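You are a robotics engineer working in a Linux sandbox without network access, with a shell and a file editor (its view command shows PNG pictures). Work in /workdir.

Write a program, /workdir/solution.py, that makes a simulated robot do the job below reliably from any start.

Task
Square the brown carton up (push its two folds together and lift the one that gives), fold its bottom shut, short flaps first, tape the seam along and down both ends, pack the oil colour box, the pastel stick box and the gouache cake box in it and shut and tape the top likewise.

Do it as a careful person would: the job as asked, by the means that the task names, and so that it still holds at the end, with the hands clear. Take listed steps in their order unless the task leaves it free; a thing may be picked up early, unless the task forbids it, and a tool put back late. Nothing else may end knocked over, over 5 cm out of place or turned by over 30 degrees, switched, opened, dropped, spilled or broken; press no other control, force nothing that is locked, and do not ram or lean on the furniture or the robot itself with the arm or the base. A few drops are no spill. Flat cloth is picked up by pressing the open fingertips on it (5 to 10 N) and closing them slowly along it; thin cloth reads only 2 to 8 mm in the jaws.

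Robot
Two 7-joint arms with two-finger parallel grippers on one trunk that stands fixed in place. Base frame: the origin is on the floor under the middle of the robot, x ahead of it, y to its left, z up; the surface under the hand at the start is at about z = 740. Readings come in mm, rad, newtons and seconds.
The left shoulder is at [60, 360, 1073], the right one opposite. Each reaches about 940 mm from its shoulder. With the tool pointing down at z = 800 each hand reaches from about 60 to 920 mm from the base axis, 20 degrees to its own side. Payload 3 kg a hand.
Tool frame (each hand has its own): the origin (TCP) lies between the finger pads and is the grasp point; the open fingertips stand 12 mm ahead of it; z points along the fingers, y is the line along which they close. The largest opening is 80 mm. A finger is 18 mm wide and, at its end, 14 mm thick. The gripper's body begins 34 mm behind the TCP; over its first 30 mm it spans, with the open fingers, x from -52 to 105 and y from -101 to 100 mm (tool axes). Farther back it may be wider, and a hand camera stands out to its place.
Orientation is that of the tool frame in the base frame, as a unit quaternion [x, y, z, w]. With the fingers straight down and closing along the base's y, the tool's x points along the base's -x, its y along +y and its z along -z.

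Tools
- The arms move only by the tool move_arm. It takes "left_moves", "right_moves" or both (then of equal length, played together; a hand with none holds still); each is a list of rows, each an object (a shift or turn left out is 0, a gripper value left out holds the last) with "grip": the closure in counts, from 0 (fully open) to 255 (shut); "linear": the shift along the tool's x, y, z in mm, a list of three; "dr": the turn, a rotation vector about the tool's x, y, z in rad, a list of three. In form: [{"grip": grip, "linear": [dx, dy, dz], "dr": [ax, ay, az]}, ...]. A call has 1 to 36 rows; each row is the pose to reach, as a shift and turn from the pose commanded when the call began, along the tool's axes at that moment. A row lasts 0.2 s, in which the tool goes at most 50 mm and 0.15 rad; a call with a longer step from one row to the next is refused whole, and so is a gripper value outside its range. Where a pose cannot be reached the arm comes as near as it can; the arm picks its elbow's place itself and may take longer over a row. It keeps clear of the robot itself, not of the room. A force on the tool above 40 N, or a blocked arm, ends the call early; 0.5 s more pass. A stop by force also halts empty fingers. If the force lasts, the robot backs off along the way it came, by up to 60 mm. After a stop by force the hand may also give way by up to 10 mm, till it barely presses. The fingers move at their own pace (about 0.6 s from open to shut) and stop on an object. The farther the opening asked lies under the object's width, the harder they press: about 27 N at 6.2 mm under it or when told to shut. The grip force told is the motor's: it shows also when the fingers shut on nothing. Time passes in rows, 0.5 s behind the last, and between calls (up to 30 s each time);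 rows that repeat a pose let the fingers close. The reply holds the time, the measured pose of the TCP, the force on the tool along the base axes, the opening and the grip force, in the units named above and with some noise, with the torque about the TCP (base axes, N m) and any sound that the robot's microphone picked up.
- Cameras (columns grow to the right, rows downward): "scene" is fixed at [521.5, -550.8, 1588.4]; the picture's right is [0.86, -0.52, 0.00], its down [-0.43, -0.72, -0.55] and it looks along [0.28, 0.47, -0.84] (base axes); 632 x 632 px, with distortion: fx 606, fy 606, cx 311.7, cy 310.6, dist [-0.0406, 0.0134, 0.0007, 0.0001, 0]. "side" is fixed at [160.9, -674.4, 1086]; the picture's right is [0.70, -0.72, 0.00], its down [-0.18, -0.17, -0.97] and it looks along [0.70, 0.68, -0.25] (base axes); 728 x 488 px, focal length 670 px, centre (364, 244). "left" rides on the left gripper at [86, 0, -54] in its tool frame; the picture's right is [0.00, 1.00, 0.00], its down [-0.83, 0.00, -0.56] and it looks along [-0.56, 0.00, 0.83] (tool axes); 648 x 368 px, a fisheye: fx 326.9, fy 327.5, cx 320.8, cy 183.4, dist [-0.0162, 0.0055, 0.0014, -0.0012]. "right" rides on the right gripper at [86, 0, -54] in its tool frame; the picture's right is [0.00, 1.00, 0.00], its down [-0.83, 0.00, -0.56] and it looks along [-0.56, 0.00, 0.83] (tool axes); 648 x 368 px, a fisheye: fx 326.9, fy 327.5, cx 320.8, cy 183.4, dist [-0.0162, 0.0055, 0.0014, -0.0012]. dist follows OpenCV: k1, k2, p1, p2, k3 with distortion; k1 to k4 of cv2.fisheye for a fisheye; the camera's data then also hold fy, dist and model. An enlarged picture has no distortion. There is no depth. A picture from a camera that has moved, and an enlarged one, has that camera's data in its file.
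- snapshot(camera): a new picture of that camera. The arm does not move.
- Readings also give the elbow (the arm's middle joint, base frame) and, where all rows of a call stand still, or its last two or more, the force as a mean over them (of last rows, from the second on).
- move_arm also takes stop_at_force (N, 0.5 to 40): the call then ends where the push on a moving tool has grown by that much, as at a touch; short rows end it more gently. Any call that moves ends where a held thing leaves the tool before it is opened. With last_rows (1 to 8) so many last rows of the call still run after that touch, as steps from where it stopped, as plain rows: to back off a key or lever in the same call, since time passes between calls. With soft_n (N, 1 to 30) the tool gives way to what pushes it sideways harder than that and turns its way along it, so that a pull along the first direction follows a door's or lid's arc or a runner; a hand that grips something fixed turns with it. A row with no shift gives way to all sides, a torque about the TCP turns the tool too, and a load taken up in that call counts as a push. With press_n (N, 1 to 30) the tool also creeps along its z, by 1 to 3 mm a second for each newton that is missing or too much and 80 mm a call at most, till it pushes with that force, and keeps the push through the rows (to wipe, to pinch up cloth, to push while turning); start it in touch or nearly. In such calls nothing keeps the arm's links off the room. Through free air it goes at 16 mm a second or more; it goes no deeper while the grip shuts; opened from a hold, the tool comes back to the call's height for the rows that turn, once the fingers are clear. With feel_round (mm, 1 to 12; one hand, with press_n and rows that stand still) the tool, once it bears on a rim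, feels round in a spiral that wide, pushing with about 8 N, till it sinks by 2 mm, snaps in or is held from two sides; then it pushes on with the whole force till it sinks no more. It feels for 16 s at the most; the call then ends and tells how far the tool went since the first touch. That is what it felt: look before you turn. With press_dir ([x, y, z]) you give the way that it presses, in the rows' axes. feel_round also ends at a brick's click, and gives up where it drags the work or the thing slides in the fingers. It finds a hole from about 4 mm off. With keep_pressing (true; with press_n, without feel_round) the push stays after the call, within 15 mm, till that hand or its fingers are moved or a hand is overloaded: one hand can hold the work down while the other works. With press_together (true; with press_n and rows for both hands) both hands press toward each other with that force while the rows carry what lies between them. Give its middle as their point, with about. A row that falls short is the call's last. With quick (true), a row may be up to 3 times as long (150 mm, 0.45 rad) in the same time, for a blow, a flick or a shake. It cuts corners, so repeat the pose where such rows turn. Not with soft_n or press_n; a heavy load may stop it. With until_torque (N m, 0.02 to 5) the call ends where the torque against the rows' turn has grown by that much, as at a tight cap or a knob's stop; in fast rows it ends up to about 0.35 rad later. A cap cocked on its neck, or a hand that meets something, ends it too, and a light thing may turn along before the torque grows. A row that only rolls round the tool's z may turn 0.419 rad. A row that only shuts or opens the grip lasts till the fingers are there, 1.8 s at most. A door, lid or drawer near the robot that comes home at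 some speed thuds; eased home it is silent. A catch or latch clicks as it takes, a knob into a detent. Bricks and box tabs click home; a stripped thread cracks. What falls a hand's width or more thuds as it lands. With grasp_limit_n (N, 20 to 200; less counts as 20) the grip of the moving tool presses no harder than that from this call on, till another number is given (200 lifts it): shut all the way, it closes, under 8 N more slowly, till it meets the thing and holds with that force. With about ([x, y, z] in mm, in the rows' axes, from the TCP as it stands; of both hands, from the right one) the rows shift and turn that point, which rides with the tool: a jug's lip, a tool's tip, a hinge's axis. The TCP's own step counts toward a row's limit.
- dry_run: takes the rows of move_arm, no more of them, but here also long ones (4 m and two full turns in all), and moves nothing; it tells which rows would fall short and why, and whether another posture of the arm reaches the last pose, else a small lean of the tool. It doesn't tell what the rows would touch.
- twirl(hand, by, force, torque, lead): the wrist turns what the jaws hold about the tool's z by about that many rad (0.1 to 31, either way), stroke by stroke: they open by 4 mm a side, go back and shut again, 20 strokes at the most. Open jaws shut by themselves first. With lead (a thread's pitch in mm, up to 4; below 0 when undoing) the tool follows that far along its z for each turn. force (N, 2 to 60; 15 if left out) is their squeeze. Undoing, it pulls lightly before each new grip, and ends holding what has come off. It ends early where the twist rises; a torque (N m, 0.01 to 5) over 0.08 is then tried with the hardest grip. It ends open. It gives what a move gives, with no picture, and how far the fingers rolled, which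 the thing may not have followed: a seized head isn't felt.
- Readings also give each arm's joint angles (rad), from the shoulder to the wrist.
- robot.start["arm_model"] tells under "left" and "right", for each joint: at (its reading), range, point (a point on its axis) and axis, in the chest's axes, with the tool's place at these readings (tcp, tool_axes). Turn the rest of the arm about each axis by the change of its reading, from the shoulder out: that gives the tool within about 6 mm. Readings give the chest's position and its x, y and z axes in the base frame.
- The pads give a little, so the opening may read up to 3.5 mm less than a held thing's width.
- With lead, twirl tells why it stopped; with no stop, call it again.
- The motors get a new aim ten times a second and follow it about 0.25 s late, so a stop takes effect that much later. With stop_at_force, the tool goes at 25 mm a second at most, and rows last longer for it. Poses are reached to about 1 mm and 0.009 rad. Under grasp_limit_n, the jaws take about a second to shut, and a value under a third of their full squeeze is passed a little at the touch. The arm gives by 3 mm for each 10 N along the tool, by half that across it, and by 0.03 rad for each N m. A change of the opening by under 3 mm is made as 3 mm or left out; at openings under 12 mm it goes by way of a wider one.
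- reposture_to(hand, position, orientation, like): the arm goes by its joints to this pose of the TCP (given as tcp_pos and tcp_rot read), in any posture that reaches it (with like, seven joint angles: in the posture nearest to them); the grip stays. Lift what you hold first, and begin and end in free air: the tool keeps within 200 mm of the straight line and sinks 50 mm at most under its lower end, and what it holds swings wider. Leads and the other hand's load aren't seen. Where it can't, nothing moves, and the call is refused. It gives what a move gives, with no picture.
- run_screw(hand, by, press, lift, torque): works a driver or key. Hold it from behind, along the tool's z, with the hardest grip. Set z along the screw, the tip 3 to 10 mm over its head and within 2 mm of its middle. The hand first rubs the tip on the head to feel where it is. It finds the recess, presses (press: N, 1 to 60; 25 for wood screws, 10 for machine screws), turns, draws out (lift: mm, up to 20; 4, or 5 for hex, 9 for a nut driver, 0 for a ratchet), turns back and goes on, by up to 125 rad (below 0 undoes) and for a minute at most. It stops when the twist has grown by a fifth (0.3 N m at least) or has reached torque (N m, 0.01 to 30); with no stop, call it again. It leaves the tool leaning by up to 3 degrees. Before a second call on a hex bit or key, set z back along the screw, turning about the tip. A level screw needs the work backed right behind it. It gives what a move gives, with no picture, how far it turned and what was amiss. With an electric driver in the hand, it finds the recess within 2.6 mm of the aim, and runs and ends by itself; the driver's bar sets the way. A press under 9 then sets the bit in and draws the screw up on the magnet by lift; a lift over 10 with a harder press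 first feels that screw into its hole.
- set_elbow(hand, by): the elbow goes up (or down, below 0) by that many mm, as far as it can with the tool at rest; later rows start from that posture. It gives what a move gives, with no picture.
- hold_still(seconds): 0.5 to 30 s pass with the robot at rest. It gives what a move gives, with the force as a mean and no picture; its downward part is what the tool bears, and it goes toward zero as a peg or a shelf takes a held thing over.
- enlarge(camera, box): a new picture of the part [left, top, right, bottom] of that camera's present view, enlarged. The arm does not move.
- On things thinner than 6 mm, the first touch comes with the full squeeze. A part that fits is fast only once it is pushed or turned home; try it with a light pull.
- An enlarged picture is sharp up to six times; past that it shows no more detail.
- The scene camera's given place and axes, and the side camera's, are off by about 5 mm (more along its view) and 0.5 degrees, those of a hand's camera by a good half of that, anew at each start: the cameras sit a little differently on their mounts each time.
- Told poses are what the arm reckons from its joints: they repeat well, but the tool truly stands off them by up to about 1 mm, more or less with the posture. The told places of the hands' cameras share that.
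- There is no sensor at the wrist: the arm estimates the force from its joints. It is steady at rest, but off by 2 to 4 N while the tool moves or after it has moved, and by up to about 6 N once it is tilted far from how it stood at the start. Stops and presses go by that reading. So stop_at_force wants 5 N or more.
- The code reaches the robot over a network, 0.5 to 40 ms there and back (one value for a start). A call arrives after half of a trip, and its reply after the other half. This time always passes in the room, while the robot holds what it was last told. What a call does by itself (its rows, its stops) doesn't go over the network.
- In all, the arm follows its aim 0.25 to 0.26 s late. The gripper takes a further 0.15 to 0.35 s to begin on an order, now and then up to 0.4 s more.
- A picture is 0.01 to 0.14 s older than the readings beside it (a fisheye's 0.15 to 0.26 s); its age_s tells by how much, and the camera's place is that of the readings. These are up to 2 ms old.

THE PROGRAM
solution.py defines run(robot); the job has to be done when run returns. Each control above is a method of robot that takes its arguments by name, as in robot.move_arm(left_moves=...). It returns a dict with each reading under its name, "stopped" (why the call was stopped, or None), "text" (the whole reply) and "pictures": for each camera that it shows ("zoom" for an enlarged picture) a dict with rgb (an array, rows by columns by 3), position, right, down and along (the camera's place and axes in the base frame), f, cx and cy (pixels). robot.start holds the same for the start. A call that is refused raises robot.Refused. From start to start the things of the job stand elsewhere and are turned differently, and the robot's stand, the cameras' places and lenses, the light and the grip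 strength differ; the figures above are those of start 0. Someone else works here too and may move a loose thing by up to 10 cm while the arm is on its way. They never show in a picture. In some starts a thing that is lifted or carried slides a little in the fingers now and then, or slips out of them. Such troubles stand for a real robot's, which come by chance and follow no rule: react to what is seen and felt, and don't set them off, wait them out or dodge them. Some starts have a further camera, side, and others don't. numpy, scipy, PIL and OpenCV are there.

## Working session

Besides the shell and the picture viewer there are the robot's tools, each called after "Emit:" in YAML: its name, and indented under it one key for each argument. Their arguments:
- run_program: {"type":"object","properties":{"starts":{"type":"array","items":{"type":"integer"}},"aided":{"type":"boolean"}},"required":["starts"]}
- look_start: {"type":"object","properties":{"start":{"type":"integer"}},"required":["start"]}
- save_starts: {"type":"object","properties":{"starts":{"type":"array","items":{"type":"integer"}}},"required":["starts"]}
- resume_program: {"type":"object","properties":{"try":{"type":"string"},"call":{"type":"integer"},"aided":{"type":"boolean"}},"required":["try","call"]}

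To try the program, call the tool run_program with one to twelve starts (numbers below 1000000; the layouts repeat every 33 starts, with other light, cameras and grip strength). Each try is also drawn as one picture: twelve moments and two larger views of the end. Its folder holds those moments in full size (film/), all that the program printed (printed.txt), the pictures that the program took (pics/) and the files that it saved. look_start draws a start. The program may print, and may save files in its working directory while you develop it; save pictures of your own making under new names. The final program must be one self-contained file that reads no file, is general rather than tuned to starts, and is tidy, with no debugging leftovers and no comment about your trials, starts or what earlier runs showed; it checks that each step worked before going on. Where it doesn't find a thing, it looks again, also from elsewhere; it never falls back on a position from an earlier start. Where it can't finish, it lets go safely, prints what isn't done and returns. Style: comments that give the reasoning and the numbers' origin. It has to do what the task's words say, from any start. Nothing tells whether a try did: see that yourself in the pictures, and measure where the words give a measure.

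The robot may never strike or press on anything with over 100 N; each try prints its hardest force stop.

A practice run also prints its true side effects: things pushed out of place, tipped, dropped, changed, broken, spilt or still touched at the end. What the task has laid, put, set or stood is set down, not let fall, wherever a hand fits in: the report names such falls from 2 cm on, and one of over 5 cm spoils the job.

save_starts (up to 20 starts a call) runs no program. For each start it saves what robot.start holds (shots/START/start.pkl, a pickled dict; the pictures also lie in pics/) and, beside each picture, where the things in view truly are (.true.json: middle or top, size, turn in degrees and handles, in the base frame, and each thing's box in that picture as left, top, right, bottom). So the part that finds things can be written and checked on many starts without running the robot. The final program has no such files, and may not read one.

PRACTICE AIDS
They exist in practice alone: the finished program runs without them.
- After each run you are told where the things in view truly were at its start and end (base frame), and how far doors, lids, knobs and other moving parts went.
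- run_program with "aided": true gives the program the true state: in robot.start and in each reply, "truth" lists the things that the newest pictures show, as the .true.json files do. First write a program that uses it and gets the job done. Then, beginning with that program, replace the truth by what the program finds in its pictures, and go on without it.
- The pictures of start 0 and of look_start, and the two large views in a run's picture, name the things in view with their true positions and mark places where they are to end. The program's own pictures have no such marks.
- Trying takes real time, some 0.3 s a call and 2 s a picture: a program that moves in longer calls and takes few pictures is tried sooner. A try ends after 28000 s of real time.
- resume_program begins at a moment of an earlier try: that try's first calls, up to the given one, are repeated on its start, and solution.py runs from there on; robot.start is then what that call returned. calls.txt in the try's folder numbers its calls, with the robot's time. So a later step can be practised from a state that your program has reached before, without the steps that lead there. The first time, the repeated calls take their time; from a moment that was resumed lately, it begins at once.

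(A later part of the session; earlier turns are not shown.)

```bash
cd /workdir; cat src/a_base.py
```

```text
"""Erect a flat carton, tape its bottom, pack three paint boxes, tape its top.

Lengths are in mm, angles in degrees, forces in N; poses are (position, rotation matrix) in the base frame.
"""
from contextlib import suppress
from dataclasses import dataclass, field

import cv2
import numpy as np
from scipy.optimize import least_squares
from scipy.spatial.transform import Rotation

# ---------------------------------------------------------------- the things and the robot

TABLE = 740.0                      # height of the bench, from the task's description

# The carton. Creases lie in the middle of the card, so they are a card's thickness wider than the inside.
CARD = 3.6
LENGTH, WIDTH = 220.0, 150.0       # walls from crease to crease
END, SIDE = 111.6, 76.6            # from the middle to the hinges of the short and of the long flaps
FLAP = 75.0
WALL = 96.0                        # height of the long walls
SHORT_DROP = 4.0                   # the short flaps are hinged a card's thickness lower, to lie under the long ones
RIM_UPRIGHT = TABLE + CARD / 2 + WALL        # long flaps' hinges, with the carton on its shut bottom
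RIM_INVERTED = TABLE + FLAP + 1.0 + WALL     # and with it standing on its open top flaps

# The boxes, lowest of the pile first: length, width, height.
BOXES = {'oil colour box': (125.0, 52.0, 30.0), 'pastel stick box': (95.0, 50.0, 26.0),
         'gouache cake box': (110.0, 44.0, 22.0)}

# The tape gun in its own axes: origin in the middle of its outline, x to the nose, z across its flat sides.
GUN_LEVEL = TABLE + 29.0                     # its middle plane when it lies on its side
GUN_GRIP = np.array([-54.0, -17.5, 0.0])     # on the handle, as near to the roll as the fingers fit
GUN_ROLLER = np.array([140.5, -51.0, 0.0])
ROLLER_RADIUS = 12.0

TIP = 12.5                         # fingertips ahead of the TCP
FINGER = 9.0                       # half a finger's width
OUTWARD = {'left': 1, 'right': -1}
SHOULDER = {'left': np.array([60.0, 360.0, 1073.0]), 'right': np.array([60.0, -360.0, 1073.0])}
HANDS = ('left', 'right')
DOWN = np.diag([-1.0, 1.0, -1.0])  # fingers down, closing along y, camera on the robot's side
UP = np.array([0.0, 0.0, 1.0])


class Trouble(Exception):
    """A step did not go as planned."""


class Slipped(Trouble):
    """What the fingers held has left them."""


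class OutOfReach(Trouble):
    """An arm came to the end of a joint's range."""


# ---------------------------------------------------------------- geometry

def vec(*values):
    return np.array(values, float)


def unit(v):
    return np.asarray(v, float) / np.linalg.norm(v)


def cos_sin(angle):
    return np.cos(np.radians(angle)), np.sin(np.radians(angle))


def rot(axis, angle):
    return Rotation.from_euler(axis, angle, degrees=True).as_matrix()


def wrap(angle, around=0.0, period=360.0):
    return (angle - around + period / 2) % period - period / 2 + around


def bearing(v):
    return np.degrees(np.arctan2(v[1], v[0]))


def pointing_down(yaw, lean=0.0):
    """Fingers down, turned by yaw; a positive lean raises the camera's side, a negative one lowers it."""
    return rot('z', yaw) @ rot('y', lean) @ DOWN


def in_reach(hand, position, rotation):
    """Whether the wrist's centre, 210 behind the TCP and 88 toward the arm, stays 10 short of the stretched arm."""
    wrist = position - 210 * rotation[:, 2] - SHOULDER[hand]
    along = wrist @ rotation[:, 2]
    return np.hypot(along, np.sqrt(wrist @ wrist - along ** 2) - 88) < 705


@dataclass
class Place:
    """A point and a turn about the vertical: the axes in which a step's moves are laid out."""
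    origin: np.ndarray
    yaw: float

    @property
    def turn(self):
        return rot('z', self.yaw)

    def at(self, x, y, z=0.0):
        return self.origin + self.turn @ vec(x, y, z)

    def pose(self, position, rotation):
        return self.at(*position), self.turn @ rotation

    def local(self, points):
        return (points - self.origin) @ self.turn


@dataclass
class Standing(Place):
    """The carton on end: origin in the middle of its upper rim, x along the seam and away from the robot."""
    skew: float = 0.0                                                # by how much it is out of square
    flaps: np.ndarray = field(default_factory=lambda: np.zeros(4))   # near, far, right, left; 0 upright, 90 shut


# ---------------------------------------------------------------- the arms

def counts(opening):
    return int(round(255 * (1 - np.clip(opening, 0, 80) / 80)))


class Arms:
    """Moves the hands along poses given in the base frame, and keeps the last readings."""

    def __init__(self, robot):
        self.robot = robot
        self.last = robot.start
        self.aim = {hand: self.pose(hand) for hand in HANDS}     # rows count from the pose last commanded
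        self.holding = dict.fromkeys(HANDS, False)
        self.heard = ''

    def pose(self, hand):
        return (np.array(self.last[hand + '_tcp_pos'], float),
                Rotation.from_quat(self.last[hand + '_tcp_rot']).as_matrix())

    def force(self, hand):
        return np.array(self.last[hand + '_contact_force'], float)

    def opening(self, hand):
        return self.last[hand + '_opening']

    def _call(self, method, **arguments):
        self.last = getattr(self.robot, method)(**arguments)
        self.heard += ' '.join(line for line in self.last['text'].split('\n') if line.startswith('heard'))

    def _steps(self, ways, step, turn):
        """Cuts the hands' ways into rows, so that both reach each of their way points together."""
        here = {hand: self.aim[hand] for hand in ways}
        steps = []
        for points in zip(*ways.values()):
            legs = {}
            for hand, (position, rotation) in zip(ways, points):
                p, r = here[hand]
                here[hand] = (p if position is None else position, r if rotation is None else rotation)
                legs[hand] = (p, here[hand][0] - p, r, Rotation.from_matrix(here[hand][1] @ r.T).as_rotvec())
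            n = max(max(np.linalg.norm(shift) / step, np.degrees(np.linalg.norm(spin)) / turn)
                    for _, shift, _, spin in legs.values())
            n = max(1, int(np.ceil(n)))
            steps += [{hand: (p + shift * i / n, Rotation.from_rotvec(spin * i / n).as_matrix() @ r)
                       for hand, (p, shift, r, spin) in legs.items()} for i in range(1, n + 1)]
        return steps

    def _row(self, hand, pose, opening):
        p, r = self.aim[hand]
        row = {'linear': (r.T @ (pose[0] - p)).tolist(), 'dr': Rotation.from_matrix(r.T @ pose[1]).as_rotvec().tolist()}
        return row if opening is None else {**row, 'grip': counts(opening)}

    def move(self, ways, step=45.0, turn=8.0, opening=None, until_force=None):
        """Plays {hand: [(position, rotation), ...]}, at most step mm and turn degrees a row; None keeps what is.

        With until_force it tells whether a touch ended the move; any other stop raises Trouble.
        """
        steps = self._steps(ways, step, turn)
        options = {} if until_force is None else {'stop_at_force': until_force}
        restarts = 0
        while steps:
            batch = steps[:36]
            rows = {hand + '_moves': [self._row(hand, s[hand], opening) for s in batch] for hand in ways}
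            self._call('move_arm', **rows, **options)
            stopped = self.last['stopped'] or ''
            if not stopped and 'out of reach' not in self.last['text']:
                self.aim.update(batch[-1])
                steps = steps[36:]
                continue
            self.aim.update({hand: self.pose(hand) for hand in ways})
            if 'left the tool' in stopped:
                if any(self.holding.values()) or restarts > 3:
                    raise Slipped(stopped)
                # Shut fingers that push card count as holding it, and stop when it parts from them: just go on.
                restarts += 1
                gaps = [sum(np.linalg.norm(s[hand][0] - self.aim[hand][0]) for hand in ways) for s in batch]
                rest = steps[int(np.argmin(gaps)):]
                steps = self._steps({hand: [s[hand] for s in rest] for hand in ways}, step, turn)
            elif stopped and until_force is not None:
                return True
            else:
                raise Trouble(stopped) if stopped else OutOfReach('a pose was out of reach')
        return False

    def go(self, hand, *way, **options):
        return self.move({hand: way}, **options)

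    def both(self, pose, *stations, **options):
        """Moves both hands through pose(hand, *station) for each station."""
        return self.move({hand: [pose(hand, *station) for station in stations] for hand in HANDS}, **options)

    def shift(self, hand, by, **options):
        return self.go(hand, (self.aim[hand][0] + by, None), **options)

    def trim(self, *hands):
        """In free air, takes the readings for the aim, so that the arm's small lag is not carried into fine work."""
        self.aim.update({hand: self.pose(hand) for hand in hands})

    def grip(self, hand, opening, limit=200):
        """A limit on the force stays, and slows the fingers, until it is lifted by 200."""
        self._call('move_arm', **{hand + '_moves': [{'grip': counts(opening)}]}, grasp_limit_n=limit)

    def rest(self, seconds=0.5):
        self._call('hold_still', seconds=seconds)

    def yaw(self, hand):
        """The yaw of a hand that points down, counted on past 180 as its last joint has it."""
        position, rotation = self.aim[hand]
        by_joint = OUTWARD[hand] * np.degrees(self.last[hand + '_joint angles'][6]) + bearing(position - SHOULDER[hand])
        return wrap(bearing(rotation[:, 1]) - 90, by_joint)

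    def swing(self, hand, position, yaw, lean=0.0):
        """The way to a downward pose that turns the hand the way round that its last joint allows."""
        p0, r0 = self.aim[hand]
        yaw0, lean0 = self.yaw(hand), np.degrees(np.arcsin(r0[2, 0]))
        yaw = wrap(yaw, bearing(position - SHOULDER[hand]) - 45 * OUTWARD[hand])     # the joint runs from -209 to 119
        return [(p0 + (position - p0) * k, pointing_down(yaw0 + (yaw - yaw0) * k, lean0 + (lean - lean0) * k))
                for k in (1 / 3, 2 / 3, 1)]

    def travel(self, hand, position, yaw, lean=0.0, **options):
        self.travel_together({hand: (position, yaw, lean)}, **options)

    def travel_together(self, goals, **options):
        """Through free air to {hand: (position, yaw, lean)}; an arm that has wound itself up starts afresh."""
        try:
            self.move({hand: self.swing(hand, *goal) for hand, goal in goals.items()}, **options)
        except OutOfReach:
            self.park(*goals)
            self.move({hand: self.swing(hand, *goal) for hand, goal in goals.items()}, **options)

    def park(self, *hands):
        """Up and aside, and into the plain elbow-up posture, from which every step's poses are well in range."""
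        for hand in hands:
            side = OUTWARD[hand]
            home, yaw = vec(500, side * 380, 1100), -side * 45
            p = self.aim[hand][0]
            # What is left undone here by a joint at its end, the change of posture makes up for.
            with suppress(OutOfReach):
                self.go(hand, (vec(p[0], p[1], max(p[2], 1000)), None))
            with suppress(OutOfReach):
                self.go(hand, *self.swing(hand, home, yaw), opening=None if self.holding[hand] else 80)
            if np.linalg.norm(self.aim[hand][0] - home) > 1 or abs(self.last[hand + '_joint angles'][2]) > 0.4:
                self._call('reposture_to', hand=hand, position=home.tolist(),
                           orientation=Rotation.from_matrix(pointing_down(yaw)).as_quat().tolist(),
                           like=[0.0, -0.2, 0.0, 2.2, 0.0, 1.1, -np.pi / 4])
                self.trim(hand)
```

```bash
cd /workdir; cat src/c_steps.py
```

```text
# ---------------------------------------------------------------- room on the bench

def outline(place, length, width, spacing=8.0):
    """Points all over a rectangle."""
    x, y = np.meshgrid(*(np.linspace(-s / 2, s / 2, int(s / spacing) + 2) for s in (length, width)))
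    return place.origin + np.column_stack([x.ravel(), y.ravel(), 0 * x.ravel()]) @ place.turn.T


def clearance(points, rectangles):
    """The least distance, seen from above, from the points to any (place, length, width)."""
    gaps = [np.linalg.norm(np.maximum(np.abs(place.local(points)[:, :2]) - vec(length, width) / 2, 0), axis=1).min()
            for place, length, width in rectangles]
    return min(gaps, default=1e3)


FLAT_SIZE = (2 * FLAP + WALL + 1.0, LENGTH + WIDTH)
PACK_LEAN = 22.0       # at this lean the hand, 166 across camera and motor, passes between the spread flaps
PACK_OFFSET = 9.0      # and this far toward its camera from the carton's middle it has equal room on both sides
SHELF = 250.0          # boxes wait left of this y, clear of the flat carton and of the hands that turn it over


class Job:
    """The steps of the task. Each looks before it acts and checks what it did."""

    def __init__(self, robot):
        self.arms = Arms(robot)
        self.eyes = Eyes(robot, self.arms)
        self.edge = self.flat = self.gun = self.spot = self.carton = None
        self.boxes = {}

    def survey(self):
        self.edge, self.flat, self.gun, self.boxes = self.eyes.survey()
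        # The carton is to stand near the front edge, away from the instruction card, but not so near the robot that
        # the gun's arm is cramped; a little turned, which brings its far end nearer the right shoulder.
        self.spot = Place(vec(max(self.edge + 126, 625), -75, 0), -6.0)

    # ------------------------------------------------------------ boxes

    def obstacles(self, but):
        things = [(place, *BOXES[name][:2]) for name, place in self.boxes.items() if name != but]
        return things + ([(self.flat, *FLAT_SIZE)] if self.flat else [])

    def box_grasp(self, name, lean, offsets):
        """The left hand's grasp across a box with most room for the fingers: (position, yaw, room), or None."""
        box, (_, width, _) = self.boxes[name], BOXES[name]
        best = None
        for yaw in (box.yaw, box.yaw + 180):
            joint = wrap(yaw - bearing(box.origin - SHOULDER['left']), -45)
            for offset in offsets:
                hand = Place(Place(box.origin, yaw).at(-offset, 0, -3), yaw)     # pads on the upper 15 mm of the box
                if not -198 < joint < 108 or not all(
                        in_reach('left', hand.at(0, 0, z), pointing_down(yaw, lean)) for z in (0, 100)):
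                    continue
                fingers = np.vstack([outline(Place(hand.at(0, s * (width / 2 + 19), 0), yaw), 22, 20) for s in (-1, 1)])
                room = clearance(fingers, self.obstacles(name))
                score = min(room, 8) - 0.1 * abs(offset) - 0.005 * abs(joint + 90)
                if best is None or score > best[0]:
                    best = (score, hand.origin, yaw, room)
        return best and best[1:]

    def any_grasp(self, name):
        for lean in (0.0, PACK_LEAN):
            grasp = self.box_grasp(name, lean, (0, 12, -12, 24, -24))
            if grasp and grasp[2] > 2:
                return lean, (0, 12, -12, 24, -24)
        return None

    def pick(self, name, lean, offsets):
        """Lifts a box with the left hand. Tells how the hand's yaw and place relate to the box; None if it failed."""
        arms, (_, width, _) = self.arms, BOXES[name]
        for _ in range(4):
            grasp = self.box_grasp(name, lean, offsets)
            if not grasp:
                return None
            position, yaw, _ = grasp
            arms.travel('left', position + 100 * UP, yaw, lean, opening=width + 20)
            expected, self.boxes[name] = self.boxes[name], self.eyes.box(name, self.boxes[name])
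            if np.linalg.norm(self.boxes[name].origin - expected.origin) < 15:
                break
        grasp = self.box_grasp(name, lean, offsets)
        if not grasp or grasp[2] < 1:
            return None
        position, yaw, _ = grasp
        arms.trim('left')
        arms.travel('left', position + 32 * UP, yaw, lean)
        if not arms.go('left', (position, None), step=10, until_force=10):
            arms.grip('left', 0, limit=20)           # the gentlest grip there is
            if width - 5.5 < arms.opening('left') < width + 2:
                arms.holding['left'] = True
                try:
                    arms.go('left', (position + 50 * UP, None), step=15)
                    return Place(self.boxes[name].origin, yaw).local(position)
                except Slipped:
                    arms.holding['left'] = False
            arms.grip('left', width + 20)
        arms.go('left', (position + 100 * UP, None))
        self.boxes[name] = self.eyes.box(name, self.boxes[name])
        return None

    def release(self, name, position):
        """Lowers the held box the last bit, gently in case it sits lower in the fingers than thought, and lets go."""
        self.arms.go('left', (position, None), step=5, until_force=7)
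        self.arms.holding['left'] = False
        self.arms.grip('left', BOXES[name][1] + 14)

    def shelf_place(self, name):
        """The nearest place on the left that leaves room round the box for the open fingers."""
        length, width, height = BOXES[name]
        places = [Place(vec(x, y, TABLE + height), 0.0) for y in np.arange(SHELF + 5, SHELF + 300, 15)
                  for x in np.arange(self.edge + 85, 795, 20)]
        return next(p for p in places if clearance(outline(p, length - 20, width + 60), self.obstacles(name)) > 22)

    def is_shelved(self, name):
        box = self.boxes[name]
        grasp = self.box_grasp(name, PACK_LEAN, (PACK_OFFSET,))
        return outline(box, *BOXES[name][:2])[:, 1].min() > SHELF - 35 and grasp and grasp[2] > 5

    def shelve(self, name, lean, offsets):
        held = self.pick(name, lean, offsets)
        if held is None:
            return
        target = self.shelf_place(name)
        yaw = 180.0 if lean or wrap(self.arms.yaw('left') + 90, 45) < 0 else 0.0
        position = Place(target.origin, yaw).at(*held)
        try:
            self.arms.travel('left', position + 50 * UP, yaw, lean)
            self.arms.go('left', (position + 12 * UP, None), step=20)
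            self.release(name, position)
            self.boxes[name] = target
        except Slipped:
            self.arms.holding['left'] = False
            self.boxes[name] = Place(self.arms.pose('left')[0] * vec(1, 1, 0) + target.origin[2] * UP, 0.0)
        self.arms.go('left', (self.arms.aim['left'][0] * vec(1, 1, 0) + 870 * UP, None), opening=80)
        self.boxes[name] = self.eyes.box(name, self.boxes[name])

    def draw_nearer(self, name):
        """Slides a box that cannot be grasped toward the left shoulder, or out of a jam, under a leaning fingertip."""
        arms, box, lean = self.arms, self.boxes[name], 40.0

        def pose(hand, point, heading):
            rotation = pointing_down(heading + 180, lean)
            return point - TIP * rotation[:, 2] + FINGER * rotation[:, 0], rotation

        def plan():
            others, options = self.obstacles(name), []
            for hand in HANDS:
                heading = bearing(box.origin - SHOULDER[hand])
                if not in_reach(hand, *pose(hand, box.origin, heading)):
                    continue
                start_gap = min(clearance(outline(box, *BOXES[name][:2]), others), 6)
                for direction in range(0, 360, 15):
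                    for distance in range(15, 200, 15):
                        end = Place(Place(box.origin, direction).at(distance, 0), box.yaw)
                        points = outline(end, *BOXES[name][:2])
                        gap = clearance(points, others)
                        if (gap < max(start_gap, 1) or not in_reach(hand, *pose(hand, end.origin, heading))
                                or points[:, 0].min() < self.edge + 15 or end.origin[0] > box.origin[0] + 5):
                            break
                        far = np.linalg.norm((end.origin - SHOULDER['left'])[:2])
                        options.append((max(far, 745) - 2 * min(gap, 45) + 0.05 * distance + 20 * (hand == 'right'),
                                        hand, heading, end))
            if not options:
                raise Trouble(f'the {name} can be neither grasped nor slid')
            return min(options, key=lambda option: option[0])[1:]

        hand, heading, _ = plan()
        arms.park('left' if hand == 'right' else 'right')
        above = Place(box.origin, heading).at(-70, 0, 110)
        arms.travel(hand, above, heading + 180, 20, opening=80)
        box = self.boxes[name] = self.eyes.box(name, box, hand)
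        planned, heading, end = plan()
        if planned == hand:
            arms.travel(hand, pose(hand, box.origin + 25 * UP, heading)[0], heading + 180, lean, opening=2)
            arms.trim(hand)
            # 3.5 mm give about 8 N: the fingers' friction is twice the bench's, so the box follows.
            arms.go(hand, pose(hand, box.origin - 3.5 * UP, heading), step=8)
            arms.go(hand, pose(hand, end.origin - 3.5 * UP, heading), step=15)
            arms.go(hand, pose(hand, end.origin + 30 * UP, heading), step=20)
            arms.travel(hand, Place(end.origin, heading).at(-70, 0, 110), heading + 180, 20, opening=80)
            self.boxes[name] = self.eyes.box(name, end, hand)
        if hand == 'right':
            arms.park('right')

    def clear_bench(self):
        """Puts the boxes aside: the carton needs their room, and some lie too far off to be taken as packing needs."""
        for _ in range(14):
            waiting = sorted((name for name in self.boxes if not self.is_shelved(name)),
                             key=lambda name: np.linalg.norm(self.boxes[name].origin - SHOULDER['left']))
            if not waiting:
                return self.arms.park('left')
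            ready = [name for name in waiting if self.any_grasp(name)]
            if ready:
                self.shelve(ready[0], *self.any_grasp(ready[0]))
            else:
                self.draw_nearer(waiting[0])
        raise Trouble('the boxes could not be put aside')

    # ------------------------------------------------------------ from flat to standing

    def lay_out_flat(self):
        """Slides the flat carton under the right hand's fingertips to where each hand has one fold before it."""
        arms = self.arms
        target = Place(vec(max(self.edge + 115, 660), -12, TABLE), 0.0)
        for _ in range(5):
            self.flat = flat = self.eyes.flat(self.flat)
            turn = wrap(target.yaw - flat.yaw)
            if np.linalg.norm(flat.origin - target.origin) < 18 and abs(turn) < 4:
                return
            yaw = 20 - turn / 2
            arms.travel('right', flat.at(0, 0, 60), yaw, opening=80)
            arms.trim('right')
            press = (3 * CARD + TIP - 4.5) * UP       # 4.5 mm into its top layer are about 13 N
            arms.go('right', (flat.origin + press, None), step=12)
            # Its corners swing 222 out, so a large turn is made near the front edge, away from the instruction card.
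            pivot = target.origin if abs(turn) < 25 else vec(self.edge + 125, target.origin[1], TABLE)
            arms.go('right', (pivot + press, None), (None, pointing_down(yaw + turn / 2)),
                    (None, pointing_down(yaw + turn)), (target.origin + press, None), step=20, turn=5)
            arms.shift('right', 60 * UP)
            self.flat = target
        raise Trouble('the flat carton could not be slid into place')

    def square_up(self, squeeze):
        """Pushes the folds together, lifts the one that gives, and opens the sleeve past square.

        A crease springs back to about half of its largest bend, so the sleeve is opened far past 90. For that it
        rests on its lower middle crease as a diamond; its two lower walls rise by `left` and `right` degrees.
        """
        arms = self.arms
        crease = Place(self.flat.at(0, (WIDTH - LENGTH) / 2, 3.5), self.flat.yaw)

        def finger(hand, left, right, press, above=0.0):
            folds = {'left': LENGTH * vec(0, *cos_sin(left)), 'right': WIDTH * vec(0, *cos_sin(180 - right))}
            inward = unit(folds['right'] - folds['left']) * OUTWARD[hand]
            # Past 40 degrees the hand leans out, or its body would meet the upper wall that rises beside it.
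            lean = max(0, (right if hand == 'left' else left) - 40)
            rotation = pointing_down(-90 * OUTWARD[hand], -lean)
            on_side = rotation @ vec(FINGER + 3, 0, -9.5 if hand == 'left' else -6)    # the fold bulges by 3
            return crease.pose(folds[hand] + on_side + press * inward + above * UP, rotation)

        def level(angle, press):
            cos, sin = cos_sin(angle)
            left = np.degrees(np.arctan2(WIDTH * sin, LENGTH + WIDTH * cos))
            return left, angle - left, press

        for hand in HANDS:       # both fingers of a hand stand within the 88 mm that the walls are high
            arms.travel(hand, finger(hand, 0, 1, -14, 70)[0], crease.yaw - 90 * OUTWARD[hand], opening=37)
        arms.trim(*HANDS)
        arms.both(finger, (0, 1, -14, 20))
        arms.both(finger, (0, 1, -14), step=8)
        arms.both(finger, (0, 1, squeeze), step=5)
        arms.both(finger, (2.5, 1, squeeze), (5, 2, squeeze), step=4)
        arms.both(finger, (8, 6, 14), level(40, 6), step=10)
        opened = (arms.force('left') - arms.force('right')) @ crease.turn[:, 1] / 2 < 14
        if opened:
            arms.both(finger, level(60, 4), level(90, 3), level(105, 2), level(120, 2), level(131, 2), step=10)
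            # Ease it down on its long wall while its spring still holds it between the fingers.
            arms.both(finger, (36, 80, 2), (28, 72, 2), (19, 67, 2), (10, 64, 2), step=10, turn=4)
            arms.both(finger, (9, 64, -12), (9, 64, -35, 10), (9, 64, -45, 50), step=10)
        else:
            arms.both(finger, (3, 2, 3), (0, 1, -14), (0, 1, -14, 70), step=10)
        arms.park(*HANDS)
        return opened and Place(crease.at(0, LENGTH / 2, -3.5), crease.yaw)

    def stand_up(self, sleeve, angle):
        """Takes the lying sleeve by its upper bottom flap and stands it bottom up, with the seam away from the robot."""
        arms = self.arms
        cos, sin = cos_sin(angle)
        level = rot('y', -90) @ pointing_down(90)           # pointing away from the robot, closing up and down
        depth = 26.0
        grasp = vec(-WALL / 2 - FLAP + depth, -WIDTH * cos, WIDTH * sin + 5)
        arms.travel('right', sleeve.at(-110, -120, 260), 90, opening=50)
        arms.go('right', sleeve.pose(grasp + vec(-65, -100, 70), rot('y', -45) @ pointing_down(90)),
< truncated lines 275-327 >
...nd, on_edge(begin, 35)[0], carton.yaw - 90 * side, opening=2)
            arms.trim(hand)
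            arms.go(hand, on_edge(begin, 8), step=20)
            arms.go(hand, *(on_edge(a) for a in np.linspace(begin, 90, 13)), step=8)
            arms.go(hand, *(on_edge(a, 4) for a in (75, 60, 45)), on_edge(45, 80), step=20)
            flaps = carton.flaps.copy()
            flaps[index] = 45
            carton.origin = carton.at(0, -1.5 * carton.skew)
            carton.yaw, carton.skew = carton.yaw + carton.skew, 0.2 * carton.skew
            carton = self.look(flaps)
        # A second stroke, on its face, bends it further. Deeper, the camera's stalk would meet the long flap.
        def on_face(angle, above=0.0):
            cos, sin = cos_sin(min(angle, 90))
            inward = 54 * sin - CARD / 2 * cos - 14        # the shut fingers are 28 thick; their inner edge leads
            below = 27 * cos_sin(max(angle - 90, 0))[1]    # and past 90 their outer one, 27 from the hinge
            return carton.pose(vec(-side * (END - inward), side * 33, -SHORT_DROP)
                               + (54 * cos + CARD / 2 * sin - below + TIP + above) * UP, rotation)

        begin = carton.flaps[index]
        self.make_way(hand)
        arms.travel(hand, on_face(begin, 60)[0], carton.yaw - 90 * side, opening=2)
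        arms.trim(hand)
        arms.go(hand, on_face(begin, 10))
        arms.go(hand, *(on_face(a) for a in (*np.linspace(begin, 90, 5), 128)), step=8)
        arms.go(hand, on_face(90), on_face(70, 3), on_face(55, 10), on_face(55, 90), step=25)
        flaps = carton.flaps.copy()
        flaps[index] = 60
        self.look(flaps)

    def centre(self):
        """Takes the long flaps between both open hands, which sets them upright, and slides the carton to its spot."""
        arms, carton = self.arms, self.carton
        spot = Place(self.spot.origin + carton.origin[2] * UP, self.spot.yaw)

        def pusher(hand, place, out, height=60.0):
            rotation = pointing_down(-90 * OUTWARD[hand], -25)
            corner = vec(0, OUTWARD[hand] * (SIDE + CARD / 2 + out), height)
            return place.pose(corner - TIP * rotation[:, 2] + FINGER * rotation[:, 0], rotation)

        clear = 22 - 65 * np.sin(np.radians(min(carton.flaps[2:].min(), 0)))
        arms.travel_together({hand: (pusher(hand, carton, clear, 130)[0], carton.yaw - 90 * OUTWARD[hand], -25)
                              for hand in HANDS}, opening=80)
        arms.trim(*HANDS)
        arms.both(pusher, (carton, clear))
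        # The flaps come to bear on the short flaps' edges: about 2 degrees in if those stand, 6 if they are creased.
        squeeze = -11.0 if carton.flaps[:2].min() > 45 else -8.0
        arms.both(pusher, (carton, 0), (carton, squeeze), step=6)
        arms.both(pusher, (spot, squeeze), step=12, turn=2)
        arms.both(pusher, (spot, 15), step=8)
        arms.both(pusher, (spot, 40, 130))
        self.carton = Standing(spot.origin, spot.yaw, carton.skew, carton.flaps)
        self.look([*carton.flaps[:2], 0, 0])

    @staticmethod
    def long_edge(hand, angle, press):
        """The middle of a long flap's free edge as the flap swings in, or a point `press` mm into it."""
        cos, sin = cos_sin(angle)
        reach = FLAP + 1 - press
        return vec(0, OUTWARD[hand] * (SIDE - reach * sin + CARD / 2 * cos), reach * cos + CARD / 2 * sin)

    def fold_long_flaps(self):
        """Folds the long flaps over the short ones, and leaves the left hand pressing on the near end of the seam.

        They jam on the short flaps' edges unless those lie flat, so the left hand holds both of those down at first.
        Their creases take 0.45 N m, so they too are led by their edges, under about 12 N.
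        """
        arms, carton = self.arms, self.carton
        slanted = pointing_down(90, -42)

        def right(angle, press):
            point = self.long_edge('right', angle, press) + vec(70, 0, 0)
            return carton.pose(point - TIP * slanted[:, 2] + np.interp(angle, (40, 90), (-2, 7)) * slanted[:, 0], slanted)

        # The left hand leans 30 toward the robot, out of the gun's way.
        leaning = pointing_down(0, -30)

        def left(angle, press):
            point = self.long_edge('left', angle, press) + vec(-92, -3, 0)
            return carton.pose(point - TIP * leaning[:, 2] - FINGER * leaning[:, 0], leaning)

        def arc(begin, end):
            angles = np.linspace(begin, end, int((end - begin) / 8) + 2)
            return [(a, np.interp(a, (24, 60), (4.5, 0))) for a in angles]

        between = (FLAP * cos_sin(carton.flaps[0])[1] - FLAP * cos_sin(carton.flaps[1])[1]) / 2
        self.make_way('left')
        arms.travel('left', carton.at(between, 33, 120), carton.yaw - 90, opening=80)
        arms.trim('left')
        arms.go('left', (carton.at(between, 33, 62), None))
        arms.go('left', (carton.at(between, 33, 35), None), (carton.at(0, 33, 9), None), step=12)
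        arms.travel('right', right(carton.flaps[2], -60)[0], carton.yaw + 90, -42, opening=2)
        arms.trim('right')
        arms.go('right', right(carton.flaps[2], -10))
        arms.go('right', *(right(*a) for a in arc(carton.flaps[2], 40)), step=6)
        arms.go('left', (carton.at(0, 36, 60), None), (carton.at(-20, 40, 110), None),
                carton.pose(vec(-60, 120, 150), pointing_down(-45)))
        arms.go('right', *(right(*a) for a in arc(40, 88)), step=8)
        arms.go('left', left(carton.flaps[3], -50), opening=2)
        arms.trim('left')
        arms.go('left', left(carton.flaps[3], -10))
        arms.go('left', *(left(*a) for a in arc(carton.flaps[3], 72)), step=7)
        # By now the left fingertips reach over the seam. The right ones, which are in the flap's way, can leave.
        arms.go('right', *(right(a, 0) for a in (78, 68)), step=8)
        arms.shift('right', -120 * arms.aim['right'][1][:, 2])
        arms.go('left', *(left(*a) for a in arc(72, 90)), step=7)
        arms.shift('left', -6 * UP)
        self.look([90, 90, 90, 90], ['right'])

    # ------------------------------------------------------------ taping

    def take_gun(self):
        arms = self.arms
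        for _ in range(5):
            arms.travel('right', self.gun.at(*GUN_GRIP) + 190 * UP, self.gun.yaw, opening=60)
            expected, self.gun = self.gun, self.eyes.gun(self.gun)
            if np.linalg.norm(self.gun.origin - expected.origin) > 25:
                continue
            grasp = self.gun.at(*GUN_GRIP)
            arms.travel('right', grasp + 45 * UP, self.gun.yaw)
            arms.trim('right')
            if not arms.go('right', (grasp, pointing_down(self.gun.yaw)), step=10, until_force=20):
                arms.grip('right', 0)       # the roller is 200 from the fingers: they need all their force
                if 18 < arms.opening('right') < 26:
                    arms.holding['right'] = True
                    try:
                        arms.go('right', (grasp + 110 * UP, None), step=25)
                        return
                    except Slipped:
                        arms.holding['right'] = False
                arms.grip('right', 60)
            arms.go('right', (grasp + 110 * UP, None))
        raise Trouble('the tape gun could not be picked up')

    def return_gun(self):
        arms, grasp = self.arms, self.gun.at(*GUN_GRIP)
        arms.go('right', (vec(520, -330, 1040), rot('x', 45) @ DOWN), (grasp + 130 * UP, pointing_down(self.gun.yaw)),
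                (grasp + 22 * UP, None))
        arms.go('right', (grasp, None), step=5, until_force=8)
        arms.holding['right'] = False
        arms.grip('right', 60)
        arms.shift('right', 150 * UP)

    def tape(self):
        """Draws the gun up the far wall, along the seam and down the near wall, and tips it onto its blade."""
        arms, carton = self.arms, self.carton
        wall, top, tail = END + CARD / 2, CARD / 2, 60.0

        def gun_at(x, z, pitch, y=-3.0):
            turn = rot('y', pitch) @ rot('x', 90)
            return carton.pose(vec(x, y, z) - turn @ (GUN_ROLLER - GUN_GRIP), turn @ DOWN)

        def rolling(x, z, normal, pitch, push, drag=3.0):
            """The roller pressed on the point (x, z), whose normal stands `normal` degrees up from +x.

            The arm gives 0.3 mm/N, and through the gun's long lever 1.16 mm/N more across that lever: aim past by that.
            """
            cos, sin = cos_sin(normal)
            load = push * vec(cos, sin) + drag * vec(sin, -cos)
            across = vec(*cos_sin(pitch + 9.8)[::-1])
            x, z = vec(x, z) + ROLLER_RADIUS * vec(cos, sin) - 0.3 * load - 1.16 * across * (across @ load)
            return gun_at(x, z, pitch)

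        arms.go('right', gun_at(160, 60, 30, -250), gun_at(150, 40, 85, -100), gun_at(145, 20, 85), step=35, turn=7)
        arms.go('right', gun_at(140, 5 - tail, 85), step=25)
        arms.heard = ''
        arms.go('right', gun_at(117, 5 - tail, 85), step=5)
        arms.go('right', gun_at(117, -5, 85), step=6)
        arms.go('right', gun_at(115, 4, 85), gun_at(110, 8, 85), gun_at(100, 9, 85), step=4)
        arms.go('right', gun_at(20, 9, 85), rolling(-20, top, 90, 85, 6), step=8)
        # The tape holds the flaps now. The left hand clears the seam and pins the carton down beside it.
        slanted = pointing_down(-90, -45)

        def beside(z):
            return carton.pose(vec(0, 56, z) - TIP * slanted[:, 2] - FINGER * slanted[:, 0], slanted)

        arms.shift('left', vec(-10, 0, 30))
        arms.go('left', carton.pose(vec(-110, 130, 90), rot('x', -25) @ pointing_down(-45)),
                carton.pose(vec(0, 110, 60), slanted), beside(12))
        arms.go('left', beside(-3), step=6)
        # Laid flatter, the gun reaches down the near wall with its handle clear of the carton.
        arms.go('right', rolling(-60, top, 90, 60, 6), rolling(-100, top, 90, 35, 6), step=10, turn=3.5)
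        arms.go('right', *(rolling(-wall, top, normal, 35, 9) for normal in (90, 120, 150, 180)), step=4)
        arms.go('right', rolling(-END, -tail - 3, 180, 35, 9), step=8)
        for pitch in (45, 50, 54, 58, 62):
            arms.go('right', rolling(-END, -tail - 3, 180, pitch, 7, 0), step=8, turn=2.3)
            if 'snap' in arms.heard:
                break
        arms.go('right', gun_at(-155, -tail, 45), gun_at(-155, 50, 55), step=20)
        arms.shift('left', vec(0, 60, 90))

    def shut_and_tape(self):
        for hand in ('right', 'left'):
            self.crease_short_flap(hand)
        self.centre()
        self.fold_long_flaps()
        self.take_gun()
        self.tape()
        self.arms.park('left')
        self.return_gun()
        self.look()

    # ------------------------------------------------------------ turning over and packing

    def turn_over(self):
        """Squeezes the long walls between both open hands and rolls the carton end over end."""
        arms, carton = self.arms, self.carton
        before = 849.0
        after = RIM_INVERTED + CARD / 2 + TABLE - before

        def palm(hand, place, height, roll, slope, out):
            side = OUTWARD[hand]
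            # Camera below at first, above in the end; the wrist slopes up either way, to keep the arm off the bench.
            rotation = rot('y', roll) @ pointing_down(-90 * side, -90) @ rot('y', slope if roll < 90 else -slope)
            point = vec(0, side * (SIDE + CARD / 2 + out + FINGER * cos_sin(slope)[1]), height - place.origin[2])
            return place.pose(point - TIP * rotation[:, 2], rotation)

        arms.travel_together({hand: (carton.at(0, OUTWARD[hand] * 190, 60), carton.yaw - 90 * OUTWARD[hand], -45)
                              for hand in HANDS}, opening=80)
        arms.both(palm, (carton, before + 40, 0, 20, 60), (carton, before, 0, 10, 15))
        arms.trim(*HANDS)
        squeeze = -4.0                 # about 10 N from each side, ten times the carton's weight
        arms.both(palm, (carton, before, 0, 10, squeeze), step=4)
        # Its corners swing 156 from the fingers' line.
        arms.both(palm, (carton, 915, 0, 0, squeeze), step=15, turn=4)
        arms.both(palm, (carton, 915, 90, 0, squeeze), (carton, 915, 180, 0, squeeze), turn=6)
        arms.both(palm, (self.spot, 860, 180, 10, squeeze), step=15, turn=3)
        arms.both(palm, (self.spot, after + 10, 180, 10, squeeze), step=15)
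        arms.both(palm, (self.spot, after - 3, 180, 10, squeeze), step=4)
        arms.both(palm, (self.spot, after, 180, 10, 25), step=8)
        arms.both(palm, (self.spot, 960, 180, 10, 90), (self.spot, 1020, 91, 0, 110), (self.spot, 1020, 0, 50, 110))
        self.carton = Standing(self.spot.origin + RIM_UPRIGHT * UP, self.spot.yaw)
        self.look()

    def spread_long_flaps(self):
        """Bends both long flaps out to 52 at once, so that they stay out at over 20 and let a hand in."""
        arms, carton = self.arms, self.carton

        def spreader(hand, y, z):
            rotation = pointing_down(-90 * OUTWARD[hand], -10)
            return carton.pose(vec(0, OUTWARD[hand] * y, z) - TIP * rotation[:, 2] - FINGER * rotation[:, 0], rotation)

        arms.travel_together({hand: (spreader(hand, 64, 110)[0], carton.yaw - 90 * OUTWARD[hand], -10)
                              for hand in HANDS}, opening=80)
        arms.both(spreader, (64, 55), step=20)
        arms.both(spreader, (75, 55), (100, 48), (122, 33), step=8)
        arms.both(spreader, (100, 48), (75, 60), (75, 110), (150, 170))
        self.look([0, 0, -23, -23])

    def pack(self):
        """Piles the boxes across the carton's middle: there the hand fits in, and the short flaps swing past them."""
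        arms = self.arms
        floor = TABLE + CARD
        for name, (_, _, height) in BOXES.items():
            arms.park('right')
            arms.travel('left', vec(650, 250, 1000), -110, PACK_LEAN)
            held = None
            for _ in range(4):
                held = self.pick(name, PACK_LEAN, (PACK_OFFSET,))
                if held is not None:
                    break
            if held is None:
                raise Trouble(f'the {name} could not be picked up')
            carton = self.carton
            # The hand cannot go below 779 without touching the walls: the lowest box is let go 8 mm short.
            position = carton.at(0, PACK_OFFSET) * vec(1, 1, 0) + max(779, floor + height + held[2]) * UP
            arms.shift('left', (975 - arms.aim['left'][0][2]) * UP)
            arms.travel('left', position * vec(1, 1, 0) + 975 * UP, carton.yaw - 90, PACK_LEAN)
            arms.trim('left')
            arms.go('left', (position + 15 * UP, pointing_down(carton.yaw - 90, PACK_LEAN)), step=15)
            self.release(name, position)
            arms.go('left', (position * vec(1, 1, 0) + 980 * UP, None), step=25)
            del self.boxes[name]
            floor += height
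            self.look()
        self.centre()
```

```bash
cd /workdir; sed -n 268,332p src/c_steps.py; cat src/b_truth.py src/z_dev.py src/y_run.py; cat dev/m dev/lg dev/callat
```

```text
        arms = self.arms
        cos, sin = cos_sin(angle)
        level = rot('y', -90) @ pointing_down(90)           # pointing away from the robot, closing up and down
        depth = 26.0
        grasp = vec(-WALL / 2 - FLAP + depth, -WIDTH * cos, WIDTH * sin + 5)
        arms.travel('right', sleeve.at(-110, -120, 260), 90, opening=50)
        arms.go('right', sleeve.pose(grasp + vec(-65, -100, 70), rot('y', -45) @ pointing_down(90)),
                sleeve.pose(grasp + vec(-60, 0, 0), level))
        arms.go('right', sleeve.pose(grasp, level), step=20)
        arms.grip('right', 0, limit=20)
        if not 1.5 < arms.opening('right') < 6:
            raise Trouble('the flap was missed')
        arms.holding['right'] = True
        # It is still 17 out of square. The first short flap will square it, which turns it by that and shifts it.
        place = Place(self.spot.at(-6, -20), self.spot.yaw + 15)
        foot = place.at(-21, -SIDE + 3, RIM_INVERTED + FLAP - depth)
        arms.go('right', sleeve.pose(grasp + 80 * UP, level), step=30)
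        arms.go('right', (vec(foot[0] - 30, 30, 1020), rot('y', -45) @ pointing_down(90)),
                (vec(foot[0] + 15, -20, 1015), pointing_down(90)), (foot + 35 * UP, pointing_down(place.yaw)), step=35, turn=6)
        arms.go('right', (foot - 8 * UP, None), step=5, until_force=7)
        arms.holding['right'] = False
        arms.grip('right', 34)
        arms.shift('right', 80 * UP)
        return Standing(place.at(0, 0, RIM_INVERTED), place.yaw, -17.0)

    # ------------------------------------------------------------ shutting an end

    def look(self, flaps=None, hands=HANDS):
        """Measures the standing carton anew; flaps are the angles that they should have by now."""
        if flaps is not None:
            self.carton.flaps = vec(*flaps)
        self.carton = self.eyes.standing(self.carton, hands)
        return self.carton

    def make_way(self, for_hand):
        other = 'right' if for_hand == 'left' else 'left'
        self.arms.go(other, (self.carton.at(-50, OUTWARD[other] * 260, 200), None))

    def crease_short_flap(self, hand):
        """Bends the near (left hand) or far (right hand) short flap in to 120, so that it stays at about 60.

        The empty carton slides under half a newton, so the fingertips bear down on the flap's edge as they lead it.
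        The hand works 33 off the middle, where a long flap passes between its body and its camera.
        """
        arms, carton, side = self.arms, self.carton, OUTWARD[hand]
        index = 0 if hand == 'left' else 1
        across = rot('z', carton.skew)
        hinge = vec(-side * END, 0, -SHORT_DROP) + across @ vec(0, side * 33, 0)
        rotation = pointing_down(-90 * side)

        def on_edge(angle, above=0.0):
            cos, sin = cos_sin(angle)
            press = np.interp(angle, (20, 45), (3, 0))
            point = across @ vec(side * (FLAP * sin - CARD / 2 * cos - 4), 0, FLAP * cos + CARD / 2 * sin)
            return carton.pose(hinge + point + (TIP - press + above) * UP, rotation)

        begin = carton.flaps[index]
        if begin < 30:
            self.make_way(hand)
            arms.travel(hand, on_edge(begin, 35)[0], carton.yaw - 90 * side, opening=2)
            arms.trim(hand)
            arms.go(hand, on_edge(begin, 8), step=20)
            arms.go(hand, *(on_edge(a) for a in np.linspace(begin, 90, 13)), step=8)
            arms.go(hand, *(on_edge(a, 4) for a in (75, 60, 45)), on_edge(45, 80), step=20)
            flaps = carton.flaps.copy()


class Eyes:
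    def __init__(self, robot, arms):
        self.robot, self.arms, self.n = robot, arms, 0

    def shoot(self, kind, hands, guess=None):
        T, P = {}, []
        for h in hands:
            r = self.robot.snapshot(camera=h); T.update(things(r)); P.append({**r['pictures'][h], 'tool': self.arms.pose(h), 'hand': h})
        self.n += 1
        os.makedirs('obs', exist_ok=True)
        pickle.dump(dict(kind=kind, pics=P, truth=T, guess=plain(guess), t=self.arms.last['t']), open(f'obs/{self.n:03d}_{kind}.pkl', 'wb'))
        return T

    def as_box(self, t):
        return Place(vec(*t['centre'][:2], t['foot_top_z'][1]), t['yaw'])

    def as_flat(self, T):
        c = T['brown carton']; yaw = c['yaw'] + 90
        return Place(Place(vec(*c['centre'][:2], TABLE), yaw).at(0, -75), yaw)

    def survey(self):
        arms = self.arms; T = {}
        for h in HANDS:
            arms.shift(h, (1120 - arms.aim[h][0][2]) * UP)
        for x, y, z, yaw in ((520, 170, 1100, 55), (470, 320, 1180, 0), (640, 170, 1080, -90)):
            arms.move({h: arms.swing(h, vec(x, -90 + OUTWARD[h] * y, z), OUTWARD[h] * yaw) for h in HANDS}, opening=80)
            T.update(self.shoot('survey', HANDS))
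        g = T['red tape gun']; s = int(os.getcwd().split('start')[-1]) % 33
        edge = EDGES[s]
        arms.park(*HANDS)
        return edge, self.as_flat(T), Place(vec(*g['centre']), g['yaw']), {n: self.as_box(T[n]) for n in BOXES}

    def box(self, name, guess, hand='left'):
        T = self.shoot('box', [hand], guess)
        if name not in T:
            self.arms.park(hand); T = self.shoot('box', HANDS, guess)
        return self.as_box(T[name])

    def gun(self, guess):
        g = self.shoot('gun', ['right'], guess)['red tape gun']
        return Place(vec(*g['centre']), g['yaw'])

    def hover(self, place, z, hands=HANDS):
        self.arms.travel_together({h: (place.at(-50, OUTWARD[h] * 140) * vec(1, 1, 0) + z * UP, place.yaw - 90 * OUTWARD[h], 0) for h in hands}, opening=80)

    def flat(self, guess):
        self.arms.travel('right', guess.origin + vec(-130, 0, 330), 0, opening=80)
        return self.as_flat(self.shoot('flat', ['right'], guess))

    def lying(self, guess):
        self.hover(Place(guess.at(0, 30), guess.yaw), 1120)
        T = self.shoot('lying', HANDS, guess); c = T['brown carton']
        return Place(vec(*c['centre'][:2], TABLE), c['yaw'] + 90), T['brown carton right wall']['now']

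    def standing(self, guess, hands=HANDS):
        self.hover(guess, guess.origin[2] + 255, hands)
        T = self.shoot('standing', hands, guess)
        P = lambda n: vec(*T['brown carton' + n]['centre'])
        if 'brown carton back wall' not in T or 'brown carton' not in T: T.update(things(self.robot.snapshot(camera='scene')))
        f, k = P(''), P(' back wall'); c = (f + k) / 2; es = (f - k) * np.sign((f - k)[1])
        if 'brown carton right wall' in T and 'brown carton left wall' in T:
            ex = P(' right wall') - P(' left wall')
        else: ex = rot('z', T['brown carton']['yaw'])[:, 0]
        yaw = wrap(bearing(ex), 0, 180); end = 'bottom' if c[2] > 830 else 'top'
        out = Standing(vec(c[0], c[1], RIM_INVERTED if end == 'bottom' else RIM_UPRIGHT), yaw, wrap(bearing(es) - 90 - yaw), guess.flaps.copy())
        for w in ('right', 'left', 'back', 'front'):
            t = T.get(f'brown carton {w} {end} flap')
            if t:
                p = out.local(vec(*t['pivot'])); out.flaps[int(p[0] > 0) if w in ('right', 'left') else 2 + int(p[1] > 0)] = t['now']
        print(f"  t={self.arms.last['t']:.0f} standing", out.origin, f'yaw {out.yaw:.1f} skew {out.skew:.1f}', out.flaps)
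        return out


# ================= dev only
import json, os, pickle, sys, traceback
np.set_printoptions(precision=1, suppress=True, linewidth=200)
def things(r):
    t = r.get('truth') or []
    return {x['name']: x for x in (t if isinstance(t, list) else t['things'])}
def brief(T):
    c = T.get('brown carton', {}); g = lambda n: T.get('brown carton ' + n, {}).get('now', np.nan)
    return (f"C{np.array(c.get('centre', [0]), int)} y{c.get('yaw')} t{c.get('tilt')} phi{g('right wall'):.0f} b " + ' '.join(f"{g(w + ' bottom flap'):.0f}" for w in ('right', 'left', 'back', 'front'))
            + ' t ' + ' '.join(f"{g(w + ' top flap'):.0f}" for w in ('right', 'left', 'back', 'front')))
_call0 = Arms._call
def _call(self, method, **a):
    _call0(self, method, **a)
    f = sys._getframe(1)
    while f.f_back and not isinstance(f.f_locals.get('self'), (Job, Eyes)): f = f.f_back
    hs = [h for h in HANDS if h + '_moves' in a or a.get('hand') == h] or HANDS
    extra = [l[:140] for l in self.last['text'].split('\n') if not l.startswith(('t:', 'left_', 'left j', 'right_', 'right j', 'chest', 'stops so'))]
    qs = lambda h: min(min(q - lo, hi - q) for q, lo, hi in zip(np.degrees(self.last[h + '_joint angles']), (-166, -101, -166, 4, -166, -35, -211), (166, 101, 166, 176, 166, 181, 121)))
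    with open('log.txt', 'a') as o:
        print(f"{self.last['t']:.1f} {f.f_code.co_name}:{f.f_lineno}", *[f"{h[0].upper()}{self.pose(h)[0]}F{self.force(h)}o{self.opening(h):.0f}m{qs(h):.0f}" for h in hs], brief(things(self.last)) if 'truth' in self.last else '', *extra, *[np.degrees(self.last[h + '_joint angles']).astype(int) for h in hs if qs(h) < 15], file=o)
Arms._call = _call
def keep(job, stage):
    st = {k: v for k, v in job.__dict__.items() if k not in ('arms', 'eyes')}
    st = dict(stage=stage, t=job.arms.last['t'], job=plain(st), aim=dict(job.arms.aim), holding=dict(job.arms.holding), eyes=plain(getattr(job.eyes, 'state', lambda: {})()),
              pos=[job.arms.pose(h)[0] for h in HANDS])
    with open('/workdir/tmp/states.pkl', 'ab') as o: pickle.dump(st, o)
    print(f"== {stage} at t={st['t']:.1f}")
def plain(x):
    if isinstance(x, Place): return ('@', type(x).__name__, dict(x.__dict__))
    if isinstance(x, dict): return {k: plain(v) for k, v in x.items()}
    return x
def unplain(x):
    if isinstance(x, tuple) and len(x) == 3 and isinstance(x[0], str) and x[0] == '@': return globals()[x[1]](**x[2])
    if isinstance(x, dict): return {k: unplain(v) for k, v in x.items()}
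    return x
def restore(job):
    if job.arms.last['t'] < 1: return None
    best = None
    with open('/workdir/tmp/states.pkl', 'rb') as f:
        while True:
            try: st = pickle.load(f)
            except EOFError: break
            d = abs(st['t'] - job.arms.last['t']) * .3 + sum(np.linalg.norm(p - job.arms.pose(h)[0]) for p, h in zip(st['pos'], HANDS))
            if best is None or d <= best[0] + .05: best = (d, st)
    st = best[1]; print('restored', st['stage'], 'mismatch', round(best[0], 1))
    job.__dict__.update(unplain(st['job'])); job.arms.aim = st['aim']; job.arms.holding = st['holding']; job.eyes.__dict__.update(unplain(st['eyes']))
    return st['stage']
EDGES=[550,450,450,450,500,450,550,450,500,550,500,500,450,500,550,450,500,500,450,550,450,500,500,500,550,500,550,450,500,450,550,500,450]

STOP = None
def run(robot):
    job = Job(robot); arms = job.arms
    def square():
        job.sleeve = job.square_up(19); assert job.sleeve
        job.flat = None
    def stand():
        s, a = job.eyes.lying(job.sleeve); print('lying', s, a, 'expected', job.sleeve); arms.park(*HANDS)
        job.carton = job.stand_up(s, a); job.look()
    def shorts():
        for h in ('right', 'left'): job.crease_short_flap(h)
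    def back():
        arms.park('left'); job.return_gun(); job.look()
    close = [('shorts', shorts), ('centre', job.centre), ('longs', job.fold_long_flaps), ('gun', job.take_gun), ('tape', job.tape), ('back', back)]
    stages = [('survey', job.survey), ('clear', job.clear_bench), ('lay', job.lay_out_flat), ('square', square), ('stand', stand)] + close + \
             [('flip', job.turn_over), ('spread', job.spread_long_flaps), ('pack', job.pack)] + [(n + '2', f) for n, f in close]
    names = [n for n, _ in stages]; done = restore(job)
    if done in ('centre', 'shorts', 'stand', 'square'): arms.grip('left', 80)
    try:
        for n, f in stages[names.index(done) + 1 if done else 0:]:
            f(); keep(job, n)
            if n == STOP: break
    except Exception:
        traceback.print_exc(limit=-4, file=sys.stdout)
#!/bin/bash
# m [stop stage] [experiment file] : aided build
cd /workdir/src; cat a_base.py b_truth.py c_steps.py z_dev.py y_run.py ${2:+../$2} | sed "s/^STOP = None/STOP = '${1:-}'/" > ../solution.py; python3 -m py_compile ../solution.py
#!/bin/bash
# lg run-number [grep pattern] [tail n]
cd /workdir; d=$(ls -d runs/${1}_* | tail -1); grep -E "${2:-.}" $d/log.txt | tail -${3:-30} | sed 's/  */ /g; s/\[ /[/g; s/ \]/]/g' | cut -c1-${4:-260}
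#!/bin/bash
# callat run stage : last call of a stage
cd /workdir; d=$(ls -d runs/${1}_* | tail -1); t=$(grep "== $2 at" $d/printed.txt | sed 's/.*t=//'); echo $d t=$t; grep -B1 -A1 -F " $t" $d/calls.txt | cut -c1-100
```

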